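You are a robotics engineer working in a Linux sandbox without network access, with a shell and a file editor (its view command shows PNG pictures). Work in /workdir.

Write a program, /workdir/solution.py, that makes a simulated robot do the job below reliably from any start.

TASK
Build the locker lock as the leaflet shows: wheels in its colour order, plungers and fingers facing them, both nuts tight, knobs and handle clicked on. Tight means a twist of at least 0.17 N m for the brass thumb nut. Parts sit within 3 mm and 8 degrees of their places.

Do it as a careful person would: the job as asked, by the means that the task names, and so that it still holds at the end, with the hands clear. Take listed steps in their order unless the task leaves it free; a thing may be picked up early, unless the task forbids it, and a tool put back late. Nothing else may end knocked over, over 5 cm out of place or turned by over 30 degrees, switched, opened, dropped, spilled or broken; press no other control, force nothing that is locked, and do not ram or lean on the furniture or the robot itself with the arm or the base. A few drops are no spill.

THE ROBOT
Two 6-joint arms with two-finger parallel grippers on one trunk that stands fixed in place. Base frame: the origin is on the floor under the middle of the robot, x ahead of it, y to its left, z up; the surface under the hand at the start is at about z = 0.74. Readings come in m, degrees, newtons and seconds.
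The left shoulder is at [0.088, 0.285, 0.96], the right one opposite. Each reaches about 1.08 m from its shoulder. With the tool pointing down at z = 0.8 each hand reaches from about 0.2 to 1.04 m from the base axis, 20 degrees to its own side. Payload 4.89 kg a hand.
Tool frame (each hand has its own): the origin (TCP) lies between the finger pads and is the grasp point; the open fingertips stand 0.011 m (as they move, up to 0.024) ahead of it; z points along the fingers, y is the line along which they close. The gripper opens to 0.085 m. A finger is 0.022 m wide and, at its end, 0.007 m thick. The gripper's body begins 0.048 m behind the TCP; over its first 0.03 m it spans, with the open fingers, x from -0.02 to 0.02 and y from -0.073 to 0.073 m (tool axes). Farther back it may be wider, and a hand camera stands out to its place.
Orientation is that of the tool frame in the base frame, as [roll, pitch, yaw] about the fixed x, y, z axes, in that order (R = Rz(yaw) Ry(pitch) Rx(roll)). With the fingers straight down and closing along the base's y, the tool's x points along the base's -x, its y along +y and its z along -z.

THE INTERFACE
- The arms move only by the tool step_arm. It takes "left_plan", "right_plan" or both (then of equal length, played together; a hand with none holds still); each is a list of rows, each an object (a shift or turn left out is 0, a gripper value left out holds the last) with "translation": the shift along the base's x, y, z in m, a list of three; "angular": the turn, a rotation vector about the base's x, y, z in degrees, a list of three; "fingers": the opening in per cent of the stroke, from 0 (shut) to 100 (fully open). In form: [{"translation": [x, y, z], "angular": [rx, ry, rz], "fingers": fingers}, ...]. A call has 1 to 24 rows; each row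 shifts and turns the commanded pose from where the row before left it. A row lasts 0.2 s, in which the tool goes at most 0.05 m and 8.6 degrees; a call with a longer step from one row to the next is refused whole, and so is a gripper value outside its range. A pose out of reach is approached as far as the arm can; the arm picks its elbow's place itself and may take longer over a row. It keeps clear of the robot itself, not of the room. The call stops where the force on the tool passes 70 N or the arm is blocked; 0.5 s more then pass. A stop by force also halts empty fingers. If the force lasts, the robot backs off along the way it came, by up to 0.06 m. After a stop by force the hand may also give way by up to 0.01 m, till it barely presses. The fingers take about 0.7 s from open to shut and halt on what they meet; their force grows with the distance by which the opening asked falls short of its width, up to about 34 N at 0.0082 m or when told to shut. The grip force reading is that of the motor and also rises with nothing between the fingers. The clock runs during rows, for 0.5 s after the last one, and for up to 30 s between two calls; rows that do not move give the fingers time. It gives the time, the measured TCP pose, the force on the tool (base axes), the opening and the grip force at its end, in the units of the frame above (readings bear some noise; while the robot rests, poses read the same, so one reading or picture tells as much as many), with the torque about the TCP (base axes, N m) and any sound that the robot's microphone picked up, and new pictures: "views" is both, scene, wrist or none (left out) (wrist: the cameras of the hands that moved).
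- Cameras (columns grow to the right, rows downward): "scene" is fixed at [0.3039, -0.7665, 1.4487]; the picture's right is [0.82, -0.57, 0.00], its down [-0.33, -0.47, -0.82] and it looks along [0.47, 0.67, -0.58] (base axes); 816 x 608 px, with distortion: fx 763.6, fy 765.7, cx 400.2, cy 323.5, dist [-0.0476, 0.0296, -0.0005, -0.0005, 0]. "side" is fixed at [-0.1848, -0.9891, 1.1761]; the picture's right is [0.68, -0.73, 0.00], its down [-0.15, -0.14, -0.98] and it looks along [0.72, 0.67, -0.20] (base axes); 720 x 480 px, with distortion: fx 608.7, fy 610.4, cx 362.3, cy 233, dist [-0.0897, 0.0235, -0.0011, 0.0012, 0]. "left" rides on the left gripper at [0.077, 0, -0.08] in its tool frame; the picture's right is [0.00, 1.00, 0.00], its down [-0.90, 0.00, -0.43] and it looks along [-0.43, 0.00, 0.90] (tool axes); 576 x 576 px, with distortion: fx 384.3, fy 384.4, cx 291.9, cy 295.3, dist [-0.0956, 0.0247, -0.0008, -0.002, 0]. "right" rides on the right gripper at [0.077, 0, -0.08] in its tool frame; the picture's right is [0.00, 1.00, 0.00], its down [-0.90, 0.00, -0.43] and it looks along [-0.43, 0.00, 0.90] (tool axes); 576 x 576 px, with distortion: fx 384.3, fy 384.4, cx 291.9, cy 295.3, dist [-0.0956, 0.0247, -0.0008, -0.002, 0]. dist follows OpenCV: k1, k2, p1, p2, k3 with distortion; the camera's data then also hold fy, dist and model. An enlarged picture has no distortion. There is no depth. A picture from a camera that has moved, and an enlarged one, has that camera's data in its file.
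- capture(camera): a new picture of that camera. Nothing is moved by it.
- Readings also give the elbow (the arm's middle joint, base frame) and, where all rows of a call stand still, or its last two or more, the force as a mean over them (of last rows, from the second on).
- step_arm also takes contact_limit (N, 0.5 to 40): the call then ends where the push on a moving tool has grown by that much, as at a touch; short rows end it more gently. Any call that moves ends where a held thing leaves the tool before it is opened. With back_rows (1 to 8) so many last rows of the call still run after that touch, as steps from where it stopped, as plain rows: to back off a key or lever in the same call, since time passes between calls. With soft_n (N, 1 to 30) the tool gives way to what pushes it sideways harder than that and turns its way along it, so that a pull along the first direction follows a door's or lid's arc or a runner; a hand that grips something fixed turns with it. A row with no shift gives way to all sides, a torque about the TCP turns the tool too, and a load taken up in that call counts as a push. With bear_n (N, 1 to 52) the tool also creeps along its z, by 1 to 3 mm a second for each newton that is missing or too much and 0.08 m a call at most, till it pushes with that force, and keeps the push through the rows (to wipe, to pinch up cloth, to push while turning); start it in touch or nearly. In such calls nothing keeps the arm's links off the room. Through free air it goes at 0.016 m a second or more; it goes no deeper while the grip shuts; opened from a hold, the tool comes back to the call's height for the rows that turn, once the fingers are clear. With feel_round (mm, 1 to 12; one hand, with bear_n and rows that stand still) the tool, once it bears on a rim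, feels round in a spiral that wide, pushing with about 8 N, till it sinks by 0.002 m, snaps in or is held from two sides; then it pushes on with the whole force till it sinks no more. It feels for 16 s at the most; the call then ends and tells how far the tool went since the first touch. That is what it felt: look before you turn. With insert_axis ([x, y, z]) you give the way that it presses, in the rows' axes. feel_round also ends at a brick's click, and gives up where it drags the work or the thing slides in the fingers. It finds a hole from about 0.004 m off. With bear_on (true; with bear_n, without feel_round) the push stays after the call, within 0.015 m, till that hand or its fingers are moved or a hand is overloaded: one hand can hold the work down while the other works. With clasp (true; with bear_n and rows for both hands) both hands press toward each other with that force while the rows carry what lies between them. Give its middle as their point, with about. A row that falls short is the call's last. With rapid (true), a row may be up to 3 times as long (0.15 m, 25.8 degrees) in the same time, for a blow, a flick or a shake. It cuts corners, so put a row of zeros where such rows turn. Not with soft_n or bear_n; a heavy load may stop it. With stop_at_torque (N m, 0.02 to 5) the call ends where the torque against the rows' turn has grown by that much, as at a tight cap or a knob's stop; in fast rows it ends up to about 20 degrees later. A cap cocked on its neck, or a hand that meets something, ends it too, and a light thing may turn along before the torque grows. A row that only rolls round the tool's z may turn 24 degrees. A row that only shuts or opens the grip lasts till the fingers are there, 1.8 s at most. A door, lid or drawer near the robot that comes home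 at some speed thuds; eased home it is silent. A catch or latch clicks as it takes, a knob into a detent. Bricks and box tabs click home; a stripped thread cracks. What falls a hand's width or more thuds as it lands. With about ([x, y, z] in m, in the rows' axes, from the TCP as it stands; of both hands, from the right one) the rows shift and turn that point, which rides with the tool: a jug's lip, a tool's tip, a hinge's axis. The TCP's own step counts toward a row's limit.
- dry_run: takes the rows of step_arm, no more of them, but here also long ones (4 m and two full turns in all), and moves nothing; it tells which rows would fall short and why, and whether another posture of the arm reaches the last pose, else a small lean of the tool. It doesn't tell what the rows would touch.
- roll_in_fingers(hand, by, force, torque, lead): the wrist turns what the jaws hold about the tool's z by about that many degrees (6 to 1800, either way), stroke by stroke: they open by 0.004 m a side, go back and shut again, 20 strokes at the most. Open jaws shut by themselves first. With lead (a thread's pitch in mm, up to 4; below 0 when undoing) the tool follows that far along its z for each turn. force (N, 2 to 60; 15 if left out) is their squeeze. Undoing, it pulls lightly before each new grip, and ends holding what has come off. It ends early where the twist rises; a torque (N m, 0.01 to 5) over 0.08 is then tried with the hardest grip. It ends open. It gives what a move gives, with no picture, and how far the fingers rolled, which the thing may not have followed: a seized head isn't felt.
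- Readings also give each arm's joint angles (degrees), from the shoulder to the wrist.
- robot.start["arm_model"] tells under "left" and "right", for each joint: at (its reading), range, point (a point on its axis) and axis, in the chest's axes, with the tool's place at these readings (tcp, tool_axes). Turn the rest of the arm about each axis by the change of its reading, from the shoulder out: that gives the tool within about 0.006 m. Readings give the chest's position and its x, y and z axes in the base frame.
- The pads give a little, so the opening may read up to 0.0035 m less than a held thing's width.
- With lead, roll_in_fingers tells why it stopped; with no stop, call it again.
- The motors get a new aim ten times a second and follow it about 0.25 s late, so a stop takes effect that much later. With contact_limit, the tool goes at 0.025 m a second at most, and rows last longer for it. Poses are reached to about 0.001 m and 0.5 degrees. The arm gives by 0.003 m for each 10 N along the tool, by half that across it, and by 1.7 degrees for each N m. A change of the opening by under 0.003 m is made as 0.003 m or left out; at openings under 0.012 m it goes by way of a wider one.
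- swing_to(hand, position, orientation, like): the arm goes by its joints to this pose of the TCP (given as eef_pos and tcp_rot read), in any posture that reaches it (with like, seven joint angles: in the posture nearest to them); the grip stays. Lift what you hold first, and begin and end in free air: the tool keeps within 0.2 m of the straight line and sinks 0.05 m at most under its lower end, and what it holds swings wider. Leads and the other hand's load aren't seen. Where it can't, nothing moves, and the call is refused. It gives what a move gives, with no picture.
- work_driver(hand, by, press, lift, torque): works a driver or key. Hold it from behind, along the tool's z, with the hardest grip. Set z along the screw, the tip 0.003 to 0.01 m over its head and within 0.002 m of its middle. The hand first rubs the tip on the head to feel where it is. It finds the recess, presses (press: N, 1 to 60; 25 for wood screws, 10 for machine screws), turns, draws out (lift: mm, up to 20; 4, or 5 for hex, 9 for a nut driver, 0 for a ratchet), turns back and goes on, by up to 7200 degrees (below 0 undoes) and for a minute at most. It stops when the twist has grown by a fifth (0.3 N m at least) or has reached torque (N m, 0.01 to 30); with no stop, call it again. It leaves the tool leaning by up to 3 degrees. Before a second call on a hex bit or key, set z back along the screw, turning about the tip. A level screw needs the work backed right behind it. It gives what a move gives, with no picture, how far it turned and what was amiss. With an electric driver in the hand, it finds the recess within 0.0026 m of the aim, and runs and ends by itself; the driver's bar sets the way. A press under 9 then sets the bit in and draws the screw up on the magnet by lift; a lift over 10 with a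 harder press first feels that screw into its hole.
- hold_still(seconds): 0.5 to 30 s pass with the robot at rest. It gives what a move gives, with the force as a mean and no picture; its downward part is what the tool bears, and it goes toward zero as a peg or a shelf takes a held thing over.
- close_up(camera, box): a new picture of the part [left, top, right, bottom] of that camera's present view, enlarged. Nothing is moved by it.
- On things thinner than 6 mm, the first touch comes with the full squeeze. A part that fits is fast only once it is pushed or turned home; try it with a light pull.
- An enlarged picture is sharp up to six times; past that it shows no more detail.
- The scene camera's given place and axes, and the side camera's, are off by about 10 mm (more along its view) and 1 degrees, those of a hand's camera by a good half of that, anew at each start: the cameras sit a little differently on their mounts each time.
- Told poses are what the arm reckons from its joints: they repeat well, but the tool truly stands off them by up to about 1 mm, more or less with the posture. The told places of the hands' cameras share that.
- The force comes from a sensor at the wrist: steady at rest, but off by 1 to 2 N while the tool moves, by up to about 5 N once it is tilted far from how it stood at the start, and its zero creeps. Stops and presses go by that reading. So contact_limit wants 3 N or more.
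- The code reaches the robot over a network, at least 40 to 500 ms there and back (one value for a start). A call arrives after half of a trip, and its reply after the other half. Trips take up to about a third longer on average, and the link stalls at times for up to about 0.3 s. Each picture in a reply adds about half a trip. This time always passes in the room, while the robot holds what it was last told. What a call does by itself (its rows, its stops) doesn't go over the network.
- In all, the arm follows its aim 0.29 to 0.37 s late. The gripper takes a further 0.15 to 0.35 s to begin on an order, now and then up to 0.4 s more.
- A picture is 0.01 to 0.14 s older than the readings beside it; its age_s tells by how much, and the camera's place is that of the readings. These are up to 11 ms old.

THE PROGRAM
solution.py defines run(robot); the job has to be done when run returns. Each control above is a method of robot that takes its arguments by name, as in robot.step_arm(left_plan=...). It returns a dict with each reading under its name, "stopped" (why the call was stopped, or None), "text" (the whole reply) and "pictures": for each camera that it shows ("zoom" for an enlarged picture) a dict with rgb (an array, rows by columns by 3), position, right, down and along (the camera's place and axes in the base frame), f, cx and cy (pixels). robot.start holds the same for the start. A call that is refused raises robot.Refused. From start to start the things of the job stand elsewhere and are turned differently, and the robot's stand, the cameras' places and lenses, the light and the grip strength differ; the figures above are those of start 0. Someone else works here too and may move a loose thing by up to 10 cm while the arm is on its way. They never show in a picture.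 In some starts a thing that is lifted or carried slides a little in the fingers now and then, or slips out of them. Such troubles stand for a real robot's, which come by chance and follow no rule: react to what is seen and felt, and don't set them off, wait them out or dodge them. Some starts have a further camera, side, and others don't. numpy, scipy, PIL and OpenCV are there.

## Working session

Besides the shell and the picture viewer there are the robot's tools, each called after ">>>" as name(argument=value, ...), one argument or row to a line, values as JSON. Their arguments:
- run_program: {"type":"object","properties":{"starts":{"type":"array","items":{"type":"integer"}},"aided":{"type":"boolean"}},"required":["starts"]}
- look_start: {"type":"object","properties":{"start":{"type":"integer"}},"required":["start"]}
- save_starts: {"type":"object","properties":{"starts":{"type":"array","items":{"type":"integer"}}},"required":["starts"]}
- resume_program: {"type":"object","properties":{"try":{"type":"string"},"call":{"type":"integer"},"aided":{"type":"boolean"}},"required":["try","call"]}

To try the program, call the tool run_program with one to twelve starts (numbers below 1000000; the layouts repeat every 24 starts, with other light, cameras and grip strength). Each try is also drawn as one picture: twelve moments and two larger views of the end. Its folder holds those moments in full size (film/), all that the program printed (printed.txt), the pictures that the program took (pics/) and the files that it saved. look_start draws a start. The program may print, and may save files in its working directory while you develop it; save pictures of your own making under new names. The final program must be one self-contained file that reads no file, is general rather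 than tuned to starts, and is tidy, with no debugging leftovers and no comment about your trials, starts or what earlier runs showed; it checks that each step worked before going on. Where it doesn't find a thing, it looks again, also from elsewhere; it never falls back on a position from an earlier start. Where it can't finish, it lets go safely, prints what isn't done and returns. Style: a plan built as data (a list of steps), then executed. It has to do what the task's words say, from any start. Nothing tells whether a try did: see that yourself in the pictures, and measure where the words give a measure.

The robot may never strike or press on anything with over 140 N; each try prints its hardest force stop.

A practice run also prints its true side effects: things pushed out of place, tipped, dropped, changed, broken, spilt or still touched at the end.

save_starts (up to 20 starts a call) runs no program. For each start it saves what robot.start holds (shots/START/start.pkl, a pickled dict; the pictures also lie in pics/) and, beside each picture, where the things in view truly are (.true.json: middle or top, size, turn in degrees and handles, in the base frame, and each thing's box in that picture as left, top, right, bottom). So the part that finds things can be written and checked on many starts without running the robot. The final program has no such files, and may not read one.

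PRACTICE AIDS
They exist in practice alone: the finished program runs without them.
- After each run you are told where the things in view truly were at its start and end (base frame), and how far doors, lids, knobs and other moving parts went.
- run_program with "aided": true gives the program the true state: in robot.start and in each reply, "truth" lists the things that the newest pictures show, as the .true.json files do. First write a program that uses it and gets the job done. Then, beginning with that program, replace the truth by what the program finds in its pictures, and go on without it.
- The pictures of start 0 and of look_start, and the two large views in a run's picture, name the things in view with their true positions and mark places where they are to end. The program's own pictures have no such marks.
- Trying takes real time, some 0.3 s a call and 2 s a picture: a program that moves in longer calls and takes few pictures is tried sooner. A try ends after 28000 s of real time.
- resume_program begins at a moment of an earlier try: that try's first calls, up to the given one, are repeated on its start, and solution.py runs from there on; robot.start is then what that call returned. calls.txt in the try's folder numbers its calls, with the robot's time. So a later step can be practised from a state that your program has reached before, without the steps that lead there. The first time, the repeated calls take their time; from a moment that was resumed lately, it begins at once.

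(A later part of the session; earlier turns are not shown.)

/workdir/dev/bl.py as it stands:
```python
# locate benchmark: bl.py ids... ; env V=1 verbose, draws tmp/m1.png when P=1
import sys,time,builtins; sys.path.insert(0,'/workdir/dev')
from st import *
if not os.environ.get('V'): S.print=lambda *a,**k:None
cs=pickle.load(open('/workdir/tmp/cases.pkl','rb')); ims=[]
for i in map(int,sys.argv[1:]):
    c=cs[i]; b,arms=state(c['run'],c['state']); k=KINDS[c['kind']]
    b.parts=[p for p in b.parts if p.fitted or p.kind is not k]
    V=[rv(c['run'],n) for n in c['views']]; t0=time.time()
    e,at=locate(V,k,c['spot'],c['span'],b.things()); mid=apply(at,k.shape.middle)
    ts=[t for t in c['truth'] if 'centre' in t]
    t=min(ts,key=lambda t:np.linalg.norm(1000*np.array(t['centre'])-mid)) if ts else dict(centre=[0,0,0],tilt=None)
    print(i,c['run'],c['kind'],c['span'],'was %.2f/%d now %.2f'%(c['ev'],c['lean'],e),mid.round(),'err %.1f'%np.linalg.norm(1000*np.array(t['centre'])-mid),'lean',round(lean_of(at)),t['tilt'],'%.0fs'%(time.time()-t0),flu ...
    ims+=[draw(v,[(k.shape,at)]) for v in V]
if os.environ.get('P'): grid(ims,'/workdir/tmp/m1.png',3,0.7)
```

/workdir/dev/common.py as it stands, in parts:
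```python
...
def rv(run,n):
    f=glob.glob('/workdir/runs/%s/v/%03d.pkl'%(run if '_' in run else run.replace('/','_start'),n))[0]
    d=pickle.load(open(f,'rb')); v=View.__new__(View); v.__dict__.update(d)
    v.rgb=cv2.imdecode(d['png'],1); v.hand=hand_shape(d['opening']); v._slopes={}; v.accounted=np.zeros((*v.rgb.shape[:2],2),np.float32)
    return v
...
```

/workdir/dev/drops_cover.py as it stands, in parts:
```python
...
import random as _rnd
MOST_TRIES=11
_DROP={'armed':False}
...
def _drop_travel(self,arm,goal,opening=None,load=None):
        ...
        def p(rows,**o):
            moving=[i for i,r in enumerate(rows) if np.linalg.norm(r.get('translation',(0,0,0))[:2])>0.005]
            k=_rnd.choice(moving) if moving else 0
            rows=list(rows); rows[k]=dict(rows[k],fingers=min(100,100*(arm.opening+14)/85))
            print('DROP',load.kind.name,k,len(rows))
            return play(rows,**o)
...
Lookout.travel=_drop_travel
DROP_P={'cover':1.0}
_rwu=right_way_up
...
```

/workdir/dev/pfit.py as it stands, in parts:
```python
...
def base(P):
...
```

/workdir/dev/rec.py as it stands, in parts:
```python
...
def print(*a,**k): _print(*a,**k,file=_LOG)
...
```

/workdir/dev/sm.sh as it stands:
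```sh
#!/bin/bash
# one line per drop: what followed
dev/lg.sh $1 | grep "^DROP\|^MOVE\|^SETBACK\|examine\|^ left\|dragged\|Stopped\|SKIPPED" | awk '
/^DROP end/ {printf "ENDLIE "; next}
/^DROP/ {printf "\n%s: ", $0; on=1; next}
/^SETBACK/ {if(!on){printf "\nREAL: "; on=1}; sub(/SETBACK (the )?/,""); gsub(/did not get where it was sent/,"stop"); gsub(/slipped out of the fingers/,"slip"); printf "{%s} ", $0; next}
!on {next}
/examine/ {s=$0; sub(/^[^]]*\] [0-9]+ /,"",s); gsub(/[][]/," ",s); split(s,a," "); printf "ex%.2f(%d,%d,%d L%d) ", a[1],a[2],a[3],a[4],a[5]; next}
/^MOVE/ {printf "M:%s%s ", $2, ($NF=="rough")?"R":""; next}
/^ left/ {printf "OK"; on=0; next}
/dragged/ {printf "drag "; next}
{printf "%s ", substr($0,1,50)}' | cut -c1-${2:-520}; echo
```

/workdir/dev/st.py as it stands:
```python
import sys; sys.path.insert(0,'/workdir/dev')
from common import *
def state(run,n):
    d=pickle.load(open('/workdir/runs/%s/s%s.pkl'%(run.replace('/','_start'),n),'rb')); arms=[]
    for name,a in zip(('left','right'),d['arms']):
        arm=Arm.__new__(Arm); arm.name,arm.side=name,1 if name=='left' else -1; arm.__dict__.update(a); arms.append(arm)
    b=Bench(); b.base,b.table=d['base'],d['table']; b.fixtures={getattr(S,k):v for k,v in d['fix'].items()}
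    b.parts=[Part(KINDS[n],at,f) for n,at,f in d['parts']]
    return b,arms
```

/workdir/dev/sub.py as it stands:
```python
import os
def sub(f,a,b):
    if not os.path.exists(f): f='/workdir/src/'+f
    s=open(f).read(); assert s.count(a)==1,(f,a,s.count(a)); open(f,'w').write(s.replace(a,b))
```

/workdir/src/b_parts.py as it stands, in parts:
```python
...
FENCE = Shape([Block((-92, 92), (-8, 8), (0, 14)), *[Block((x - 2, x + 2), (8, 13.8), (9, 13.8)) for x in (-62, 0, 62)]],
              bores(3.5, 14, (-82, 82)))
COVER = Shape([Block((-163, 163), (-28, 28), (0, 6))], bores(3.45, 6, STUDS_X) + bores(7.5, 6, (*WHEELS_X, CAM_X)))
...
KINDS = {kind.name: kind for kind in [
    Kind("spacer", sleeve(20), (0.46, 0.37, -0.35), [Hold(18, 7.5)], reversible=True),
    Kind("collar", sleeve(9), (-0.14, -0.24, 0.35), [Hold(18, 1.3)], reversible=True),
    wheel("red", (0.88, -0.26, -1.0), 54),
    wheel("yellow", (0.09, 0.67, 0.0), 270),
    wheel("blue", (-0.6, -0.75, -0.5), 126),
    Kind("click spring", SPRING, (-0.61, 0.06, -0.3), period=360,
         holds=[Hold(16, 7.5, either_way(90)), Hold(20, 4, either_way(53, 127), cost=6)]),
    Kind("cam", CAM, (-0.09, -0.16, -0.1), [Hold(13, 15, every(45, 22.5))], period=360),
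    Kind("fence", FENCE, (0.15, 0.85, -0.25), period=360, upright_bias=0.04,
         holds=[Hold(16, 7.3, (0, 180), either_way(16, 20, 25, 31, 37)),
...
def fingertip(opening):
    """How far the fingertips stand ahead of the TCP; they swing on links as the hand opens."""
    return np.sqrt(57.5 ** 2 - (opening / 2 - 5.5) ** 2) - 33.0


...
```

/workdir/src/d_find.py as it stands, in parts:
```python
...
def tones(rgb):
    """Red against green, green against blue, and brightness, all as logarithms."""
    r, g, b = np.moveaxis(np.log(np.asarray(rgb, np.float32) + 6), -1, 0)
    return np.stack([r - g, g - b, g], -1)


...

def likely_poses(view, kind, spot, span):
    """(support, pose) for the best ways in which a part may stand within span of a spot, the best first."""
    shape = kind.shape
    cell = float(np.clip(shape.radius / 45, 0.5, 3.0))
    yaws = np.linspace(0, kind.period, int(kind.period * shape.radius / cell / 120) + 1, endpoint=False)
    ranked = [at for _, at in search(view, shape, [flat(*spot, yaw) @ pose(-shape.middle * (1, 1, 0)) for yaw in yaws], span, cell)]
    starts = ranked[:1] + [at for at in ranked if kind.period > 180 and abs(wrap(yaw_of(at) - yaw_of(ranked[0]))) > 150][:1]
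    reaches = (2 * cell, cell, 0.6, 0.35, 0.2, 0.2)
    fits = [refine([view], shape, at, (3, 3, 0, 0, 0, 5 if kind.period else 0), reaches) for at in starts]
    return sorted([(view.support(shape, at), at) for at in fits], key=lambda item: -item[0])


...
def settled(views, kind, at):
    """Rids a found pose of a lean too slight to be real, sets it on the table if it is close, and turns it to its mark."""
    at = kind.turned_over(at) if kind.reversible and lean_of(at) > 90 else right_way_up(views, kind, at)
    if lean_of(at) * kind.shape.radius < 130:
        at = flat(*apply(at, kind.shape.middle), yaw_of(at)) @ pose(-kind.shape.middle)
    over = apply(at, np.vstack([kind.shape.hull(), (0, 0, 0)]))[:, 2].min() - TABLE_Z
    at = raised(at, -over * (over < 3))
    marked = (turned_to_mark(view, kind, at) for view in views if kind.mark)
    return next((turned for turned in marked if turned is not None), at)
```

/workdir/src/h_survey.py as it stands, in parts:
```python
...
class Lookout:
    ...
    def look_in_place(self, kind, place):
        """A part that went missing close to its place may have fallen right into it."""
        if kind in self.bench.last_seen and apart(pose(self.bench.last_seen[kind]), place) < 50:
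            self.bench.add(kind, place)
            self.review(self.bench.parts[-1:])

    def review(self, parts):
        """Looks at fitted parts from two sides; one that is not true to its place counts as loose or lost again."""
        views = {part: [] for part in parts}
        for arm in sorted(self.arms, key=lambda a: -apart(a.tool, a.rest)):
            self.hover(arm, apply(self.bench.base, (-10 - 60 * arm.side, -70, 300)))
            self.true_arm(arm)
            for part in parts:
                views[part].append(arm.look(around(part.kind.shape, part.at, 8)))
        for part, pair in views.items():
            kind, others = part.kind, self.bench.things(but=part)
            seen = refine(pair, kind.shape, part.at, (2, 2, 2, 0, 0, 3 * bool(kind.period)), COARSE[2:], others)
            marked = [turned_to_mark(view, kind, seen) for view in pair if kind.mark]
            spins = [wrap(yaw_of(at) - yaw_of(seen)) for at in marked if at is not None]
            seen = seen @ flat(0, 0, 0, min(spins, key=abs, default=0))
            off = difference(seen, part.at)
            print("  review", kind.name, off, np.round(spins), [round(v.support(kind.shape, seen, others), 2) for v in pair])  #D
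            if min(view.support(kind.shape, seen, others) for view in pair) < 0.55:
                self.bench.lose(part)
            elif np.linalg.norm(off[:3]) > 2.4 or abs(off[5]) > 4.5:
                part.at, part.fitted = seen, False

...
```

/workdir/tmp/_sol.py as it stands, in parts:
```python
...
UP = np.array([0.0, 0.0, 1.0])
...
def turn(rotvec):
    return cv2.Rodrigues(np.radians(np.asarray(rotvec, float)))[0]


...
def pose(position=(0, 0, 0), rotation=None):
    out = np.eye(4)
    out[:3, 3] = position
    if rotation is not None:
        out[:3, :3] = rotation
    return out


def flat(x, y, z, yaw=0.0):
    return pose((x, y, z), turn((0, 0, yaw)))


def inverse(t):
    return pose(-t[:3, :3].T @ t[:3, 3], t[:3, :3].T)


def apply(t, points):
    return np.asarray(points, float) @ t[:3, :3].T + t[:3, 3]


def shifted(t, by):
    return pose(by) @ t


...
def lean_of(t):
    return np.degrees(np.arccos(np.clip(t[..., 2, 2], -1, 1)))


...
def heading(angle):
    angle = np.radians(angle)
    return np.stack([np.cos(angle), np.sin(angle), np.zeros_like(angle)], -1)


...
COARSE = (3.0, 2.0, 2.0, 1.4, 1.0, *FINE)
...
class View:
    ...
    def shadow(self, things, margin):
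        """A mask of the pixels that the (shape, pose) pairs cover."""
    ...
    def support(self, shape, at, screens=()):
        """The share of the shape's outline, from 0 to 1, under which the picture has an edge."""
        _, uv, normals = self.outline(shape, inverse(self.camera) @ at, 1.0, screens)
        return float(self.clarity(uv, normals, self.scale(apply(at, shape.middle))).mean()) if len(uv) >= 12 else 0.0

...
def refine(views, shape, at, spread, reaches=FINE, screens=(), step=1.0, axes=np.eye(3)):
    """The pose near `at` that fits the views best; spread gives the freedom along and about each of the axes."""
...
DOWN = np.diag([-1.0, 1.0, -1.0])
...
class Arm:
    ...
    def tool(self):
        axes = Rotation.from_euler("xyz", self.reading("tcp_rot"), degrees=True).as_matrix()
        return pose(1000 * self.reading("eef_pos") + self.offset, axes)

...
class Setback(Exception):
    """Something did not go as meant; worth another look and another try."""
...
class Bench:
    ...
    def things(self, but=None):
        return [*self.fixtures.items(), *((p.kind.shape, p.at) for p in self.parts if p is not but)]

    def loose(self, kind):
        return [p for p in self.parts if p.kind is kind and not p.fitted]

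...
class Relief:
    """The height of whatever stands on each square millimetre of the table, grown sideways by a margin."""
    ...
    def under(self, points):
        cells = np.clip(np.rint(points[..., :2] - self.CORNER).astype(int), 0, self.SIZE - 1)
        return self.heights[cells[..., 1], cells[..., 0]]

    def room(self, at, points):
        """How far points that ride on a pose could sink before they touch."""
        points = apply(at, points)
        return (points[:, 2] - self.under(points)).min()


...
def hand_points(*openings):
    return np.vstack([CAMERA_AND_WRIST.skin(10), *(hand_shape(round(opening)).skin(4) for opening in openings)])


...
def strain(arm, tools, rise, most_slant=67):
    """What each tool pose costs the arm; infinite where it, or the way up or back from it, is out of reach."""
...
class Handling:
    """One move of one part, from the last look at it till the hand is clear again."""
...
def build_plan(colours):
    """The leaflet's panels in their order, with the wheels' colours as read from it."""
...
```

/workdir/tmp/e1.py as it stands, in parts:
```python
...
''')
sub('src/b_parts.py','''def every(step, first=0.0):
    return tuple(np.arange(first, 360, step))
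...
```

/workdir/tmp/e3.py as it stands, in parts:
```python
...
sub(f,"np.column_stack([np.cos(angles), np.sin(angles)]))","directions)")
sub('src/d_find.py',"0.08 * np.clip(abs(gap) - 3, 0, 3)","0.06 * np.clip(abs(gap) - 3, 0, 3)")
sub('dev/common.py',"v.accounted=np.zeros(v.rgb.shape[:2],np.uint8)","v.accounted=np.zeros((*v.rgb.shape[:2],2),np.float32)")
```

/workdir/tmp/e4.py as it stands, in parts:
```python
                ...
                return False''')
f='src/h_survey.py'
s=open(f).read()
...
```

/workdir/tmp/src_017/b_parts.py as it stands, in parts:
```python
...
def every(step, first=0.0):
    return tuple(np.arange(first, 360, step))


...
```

```bash
cd /workdir/dev; export OMP_NUM_THREADS=1; python3 - <<'E'
from sub import sub
sub('b_parts.py','period=360, upright_bias=0.04,','period=360,')
sub('d_find.py','''def likely_poses(view''','''def true_to_fingers(views, at):
    """The fence's pose, turned end for end or over so that its small fingers lie where the pictures have its colour."""
    axis = pose(FENCE.middle * UP)
    twins = [at @ axis @ pose(rotation=turn(rotvec)) @ inverse(axis) for rotvec in 180 * np.eye(4, 3, -1)]
    merits = np.zeros(len(twins))
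    for view in views:
        masks = np.array([view.shadow([(FENCE, twin)], 0) > view.shadow([(view.hand, view.tool)], 2) for twin in twins])
        if masks.all(0).any():
            hues = tones(view.rgb)[..., :2]
            alike = np.linalg.norm(hues - np.median(hues[masks.all(0)], axis=0), axis=-1) < 0.45
            merits += (masks * (alike - 0.4)).sum((1, 2))
    print("     fingers", merits - merits.max())  #D
    return twins[merits.argmax()]


def likely_poses(view''')
sub('d_find.py','''    if lean_of(at) * kind.shape.radius < 130:
''','''    if kind.shape is FENCE:
        at = true_to_fingers(views, at)
    if lean_of(at) * kind.shape.radius < 130:
''')
E
(V=1 timeout 570 python3 bl.py 3 4 157 220 308 16 143 237 | grep -v " try " > ../tmp/a.txt & V=1 timeout 570 python3 bl.py 340 341 345 142 0 172 249 | grep -v " try " > ../tmp/b.txt; wait); cat ../tmp/a.txt ../tmp/b.txt | paste - -; python3 - <<'E'
from st import *
b,arms=state('024/78','14x'); part=b.loose(KINDS['cover'])[0]; shape=COVER
skin=apply(part.at,shape.skin(4)); tight=Relief(b.things(but=part),0)
rubs=lambda s:(tight.under(skin+s)>skin[:,2]+2).sum()
for a in (82,87,92,97): print(a,[rubs(d*heading(a)) for d in range(0,301,30)])
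for along in (-130,-65,0,65,130):
  for pitch in (15,30,40):
    spot=apply(part.at,shape.middle+(along,0,0)); out=[]
    for arm in arms:
        tools=[flat(*spot[:2],746,yaw)@pose(rotation=turn((0,p,0))@DOWN)@pose((11*np.sign(p),0,-fingertip(0))) for yaw in every(15) for p in (pitch,-pitch)]
        ok=[t for t in tools if strain(arm,t,30)<np.inf]
        ok2=[t for t in ok if strain(arm,shifted(t,300*heading(92)),30)<np.inf]
        out.append((len(ok),len(ok2),sum(tight.room(t,hand_points(0))>1 for t in ok2)))
    print(along,pitch,out)
E
```

```text
     fingers [   0.  -437.2 -200.6 -391.2]	3 019_start23 fence 103 was 0.76/179 now 0.76 [723. 209. 747.] err 1.2 lean 180 180 10s
     fingers [   0.  -490.  -140.8 -387. ]	4 019_start23 fence 18 was 0.91/179 now 0.91 [723. 209. 747.] err 1.1 lean 180 180 9s
     fingers [   0.  -143.6   -8.2   -8.2]	157 021_start52 fence 103 was 0.90/57 now 0.90 [748.  65. 748.] err 1.2 lean 57 56 10s
     fingers [  0.   -5.8 -40.  -29.4]	220 021_start56 fence 103 was 0.84/90 now 0.84 [733.  68. 751.] err 0.6 lean 90 90 11s
     fingers [ -72.8    0.  -241.8 -191.6]	308 024_start78 fence 103 was 0.91/180 now 0.91 [1067.  379.  747.] err 1.0 lean 0 0 11s
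     fingers [   0.  -435.2 -217.2 -404.8]	16 020_start114 fence 103 was 0.82/0 now 0.82 [800.  61. 775.] err 1115.9 lean 0 None 11s
     fingers [   0.  -608.8 -267.6 -612.4]	143 021_start51 fence 18 was 0.72/0 now 0.72 [819. 166. 769.] err 0.4 lean 0 0 29s
     fingers [   0.  -385.6 -207.2 -321.2]	237 021_start58 fence 103 was 0.89/0 now 0.89 [1098.  372.  747.] err 1.3 lean 0 0 11s
     fingers [-216.2 -356.6    0.  -441.8]	340 024_start82 fence 103 was 0.88/180 now 0.88 [1096.  371.  747.] err 1.3 lean 0 0 10s
     fingers [-208.8 -342.6    0.  -426.2]	341 024_start82 fence 103 was 0.87/180 now 0.87 [1095.  371.  747.] err 1.1 lean 0 0 10s
     fingers [  0.  -82.6 -71.4 -63.8]	345 024_start82 fence 103 was 0.85/90 now 0.85 [663. 302. 751.] err 1.0 lean 90 90 10s
     fingers [   0.  -542.8 -184.2 -571.6]	142 021_start51 fence 58 was 0.71/3 now 0.71 [819. 166. 769.] err 0.3 lean 3 0 31s
     fingers [   0.  -537.8 -195.8 -536.6]	0 018_start13 fence 103 was 0.91/0 now 0.91 [770. -14. 747.] err 0.9 lean 0 0 11s
     fingers [   0.  -576.4 -205.  -565.4]	172 021_start54 fence 103 was 0.87/0 now 0.87 [732. 126. 747.] err 0.8 lean 0 0 10s
     fingers [   0.  -270.  -190.4 -332.8]	249 024_start72 fence 103 was 0.89/0 now 0.89 [957. 342. 747.] err 0.1 lean 0 0 11s
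82 [np.int64(0), np.int64(41), np.int64(143), np.int64(276), np.int64(458), np.int64(598), np.int64(673), np.int64(727), np.int64(736), np.int64(739), np.int64(694)]
87 [np.int64(0), np.int64(0), np.int64(26), np.int64(55), np.int64(95), np.int64(107), np.int64(107), np.int64(107), np.int64(112), np.int64(112), np.int64(117)]
92 [np.int64(0), np.int64(0), np.int64(0), np.int64(3), np.int64(17), np.int64(18), np.int64(28), np.int64(0), np.int64(0), np.int64(0), np.int64(0)]
97 [np.int64(0), np.int64(0), np.int64(14), np.int64(26), np.int64(43), np.int64(50), np.int64(60), np.int64(0), np.int64(0), np.int64(0), np.int64(0)]
-130 15 [(0, 0, 0), (0, 0, 0)]
-130 30 [(0, 0, 0), (0, 0, 0)]
-130 40 [(0, 0, 0), (0, 0, 0)]
-65 15 [(0, 0, 0), (0, 0, 0)]
-65 30 [(0, 0, 0), (0, 0, 0)]
-65 40 [(0, 0, 0), (1, 0, 0)]
0 15 [(0, 0, 0), (0, 0, 0)]
0 30 [(0, 0, 0), (1, 0, 0)]
0 40 [(0, 0, 0), (3, 0, 0)]
65 15 [(0, 0, 0), (0, 0, 0)]
65 30 [(0, 0, 0), (3, 0, 0)]
65 40 [(0, 0, 0), (5, 0, 0)]
130 15 [(0, 0, 0), (0, 0, 0)]
130 30 [(0, 0, 0), (6, 0, 0)]
130 40 [(0, 0, 0), (6, 0, 0)]
```

```bash
cd /workdir/dev; export OMP_NUM_THREADS=1; python3 - <<'E'
from sub import sub
sub('d_find.py','    merits = np.zeros(len(twins))\n','    merits = np.array([25.0, 0, 0, 0])  # in pixels; in doubt the pose stays\n')
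E
timeout 550 python3 - <<'E'
from st import *
import re
# support of a part in its still empty place, in the view taken just before it is fitted or in earlier overhead views
out={}
for d in sorted(glob.glob('../runs/024_start*'))[:8]:
    run=d.split('/')[2]; log=open(d+'/log.txt').read()
    first=[int(n) for n in re.findall(r'view (\d+) by calibrate',log)][::4]
    rev=[int(n) for n in re.findall(r'view (\d+) by true_arm\n  base.*\n#.*\n   view \d+ by review',log)][:2]
    for i,s in enumerate(build_plan(['red','yellow','blue'])):
        if not isinstance(s,Fit) or i>14: continue
        b,_=state(run,13 if i==14 else 0); V=[rv(run,n) for n in (rev if i==14 else first)]
        if i<14:
            _,arms=state(run,0)
            for v,a in zip(V,arms[::-1]): v.camera=v.tool@a.mount; v.doubt=1.5
        k=KINDS[s.name]; at=refine(V,k.shape,b.base@pose(s.seat),(2,2,2,0,0,3*bool(k.period)),COARSE[2:],b.things())
        out.setdefault(s.name.split()[-1],[]).append(min(v.support(k.shape,at,b.things()) for v in V))
for k,v in out.items(): print(k,np.sort(v)[-3:])
E
```

```text
spacer [0.35 0.37 0.38]
collar [0.43 0.44 0.49]
wheel [0.22 0.23 0.24]
spring [0.46 0.48 0.49]
cam [0.23 0.24 0.27]
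fence [0.06 0.06 0.07]
cover [0.44 0.45 0.48]
```

```bash
cd /workdir/dev; export OMP_NUM_THREADS=1; python3 - <<'E'
from sub import sub
sub('h_survey.py','self.review(self.bench.parts[-1:])','self.review(self.bench.parts[-1:], least_support=0.66)')
sub('h_survey.py','    def review(self, parts):','    def review(self, parts, least_support=0.5):')
sub('h_survey.py','for view in pair) < 0.55:','for view in pair) < least_support:')
s=open('drops_cover.py').read()
s=s.replace("DROP_P={'cover':1.0}","DROP_P={'cover':0.75,'fence':0.3}").replace("k=_rnd.choice(moving) if moving else 0","k=_rnd.choice(moving[-3:] if load.kind.name=='cover' else moving) if moving else 0")
s=s.replace("MOST_TRIES=11","MOST_TRIES=13")
s+='''
_insp=Handling.inspect
def _false_inspect(self):
    if _rnd.random()<0.05:
        print('DROP false alarm',self.kind.name); raise Setback('false alarm')
    _insp(self)
Handling.inspect=_false_inspect
'''
open('drops_mix.py','w').write(s)
E
sed -i 's/grep "^DROP\\|^MOVE/grep "^ review cam\\|^DROP\\|^MOVE/; s/^\/dragged\/ /\/review cam\/ {printf "REV "; next}\n\/dragged\/ /' sm.sh; cd ..; dev/build.sh dev/drops_mix.py
```

```text
2228 solution.py
```

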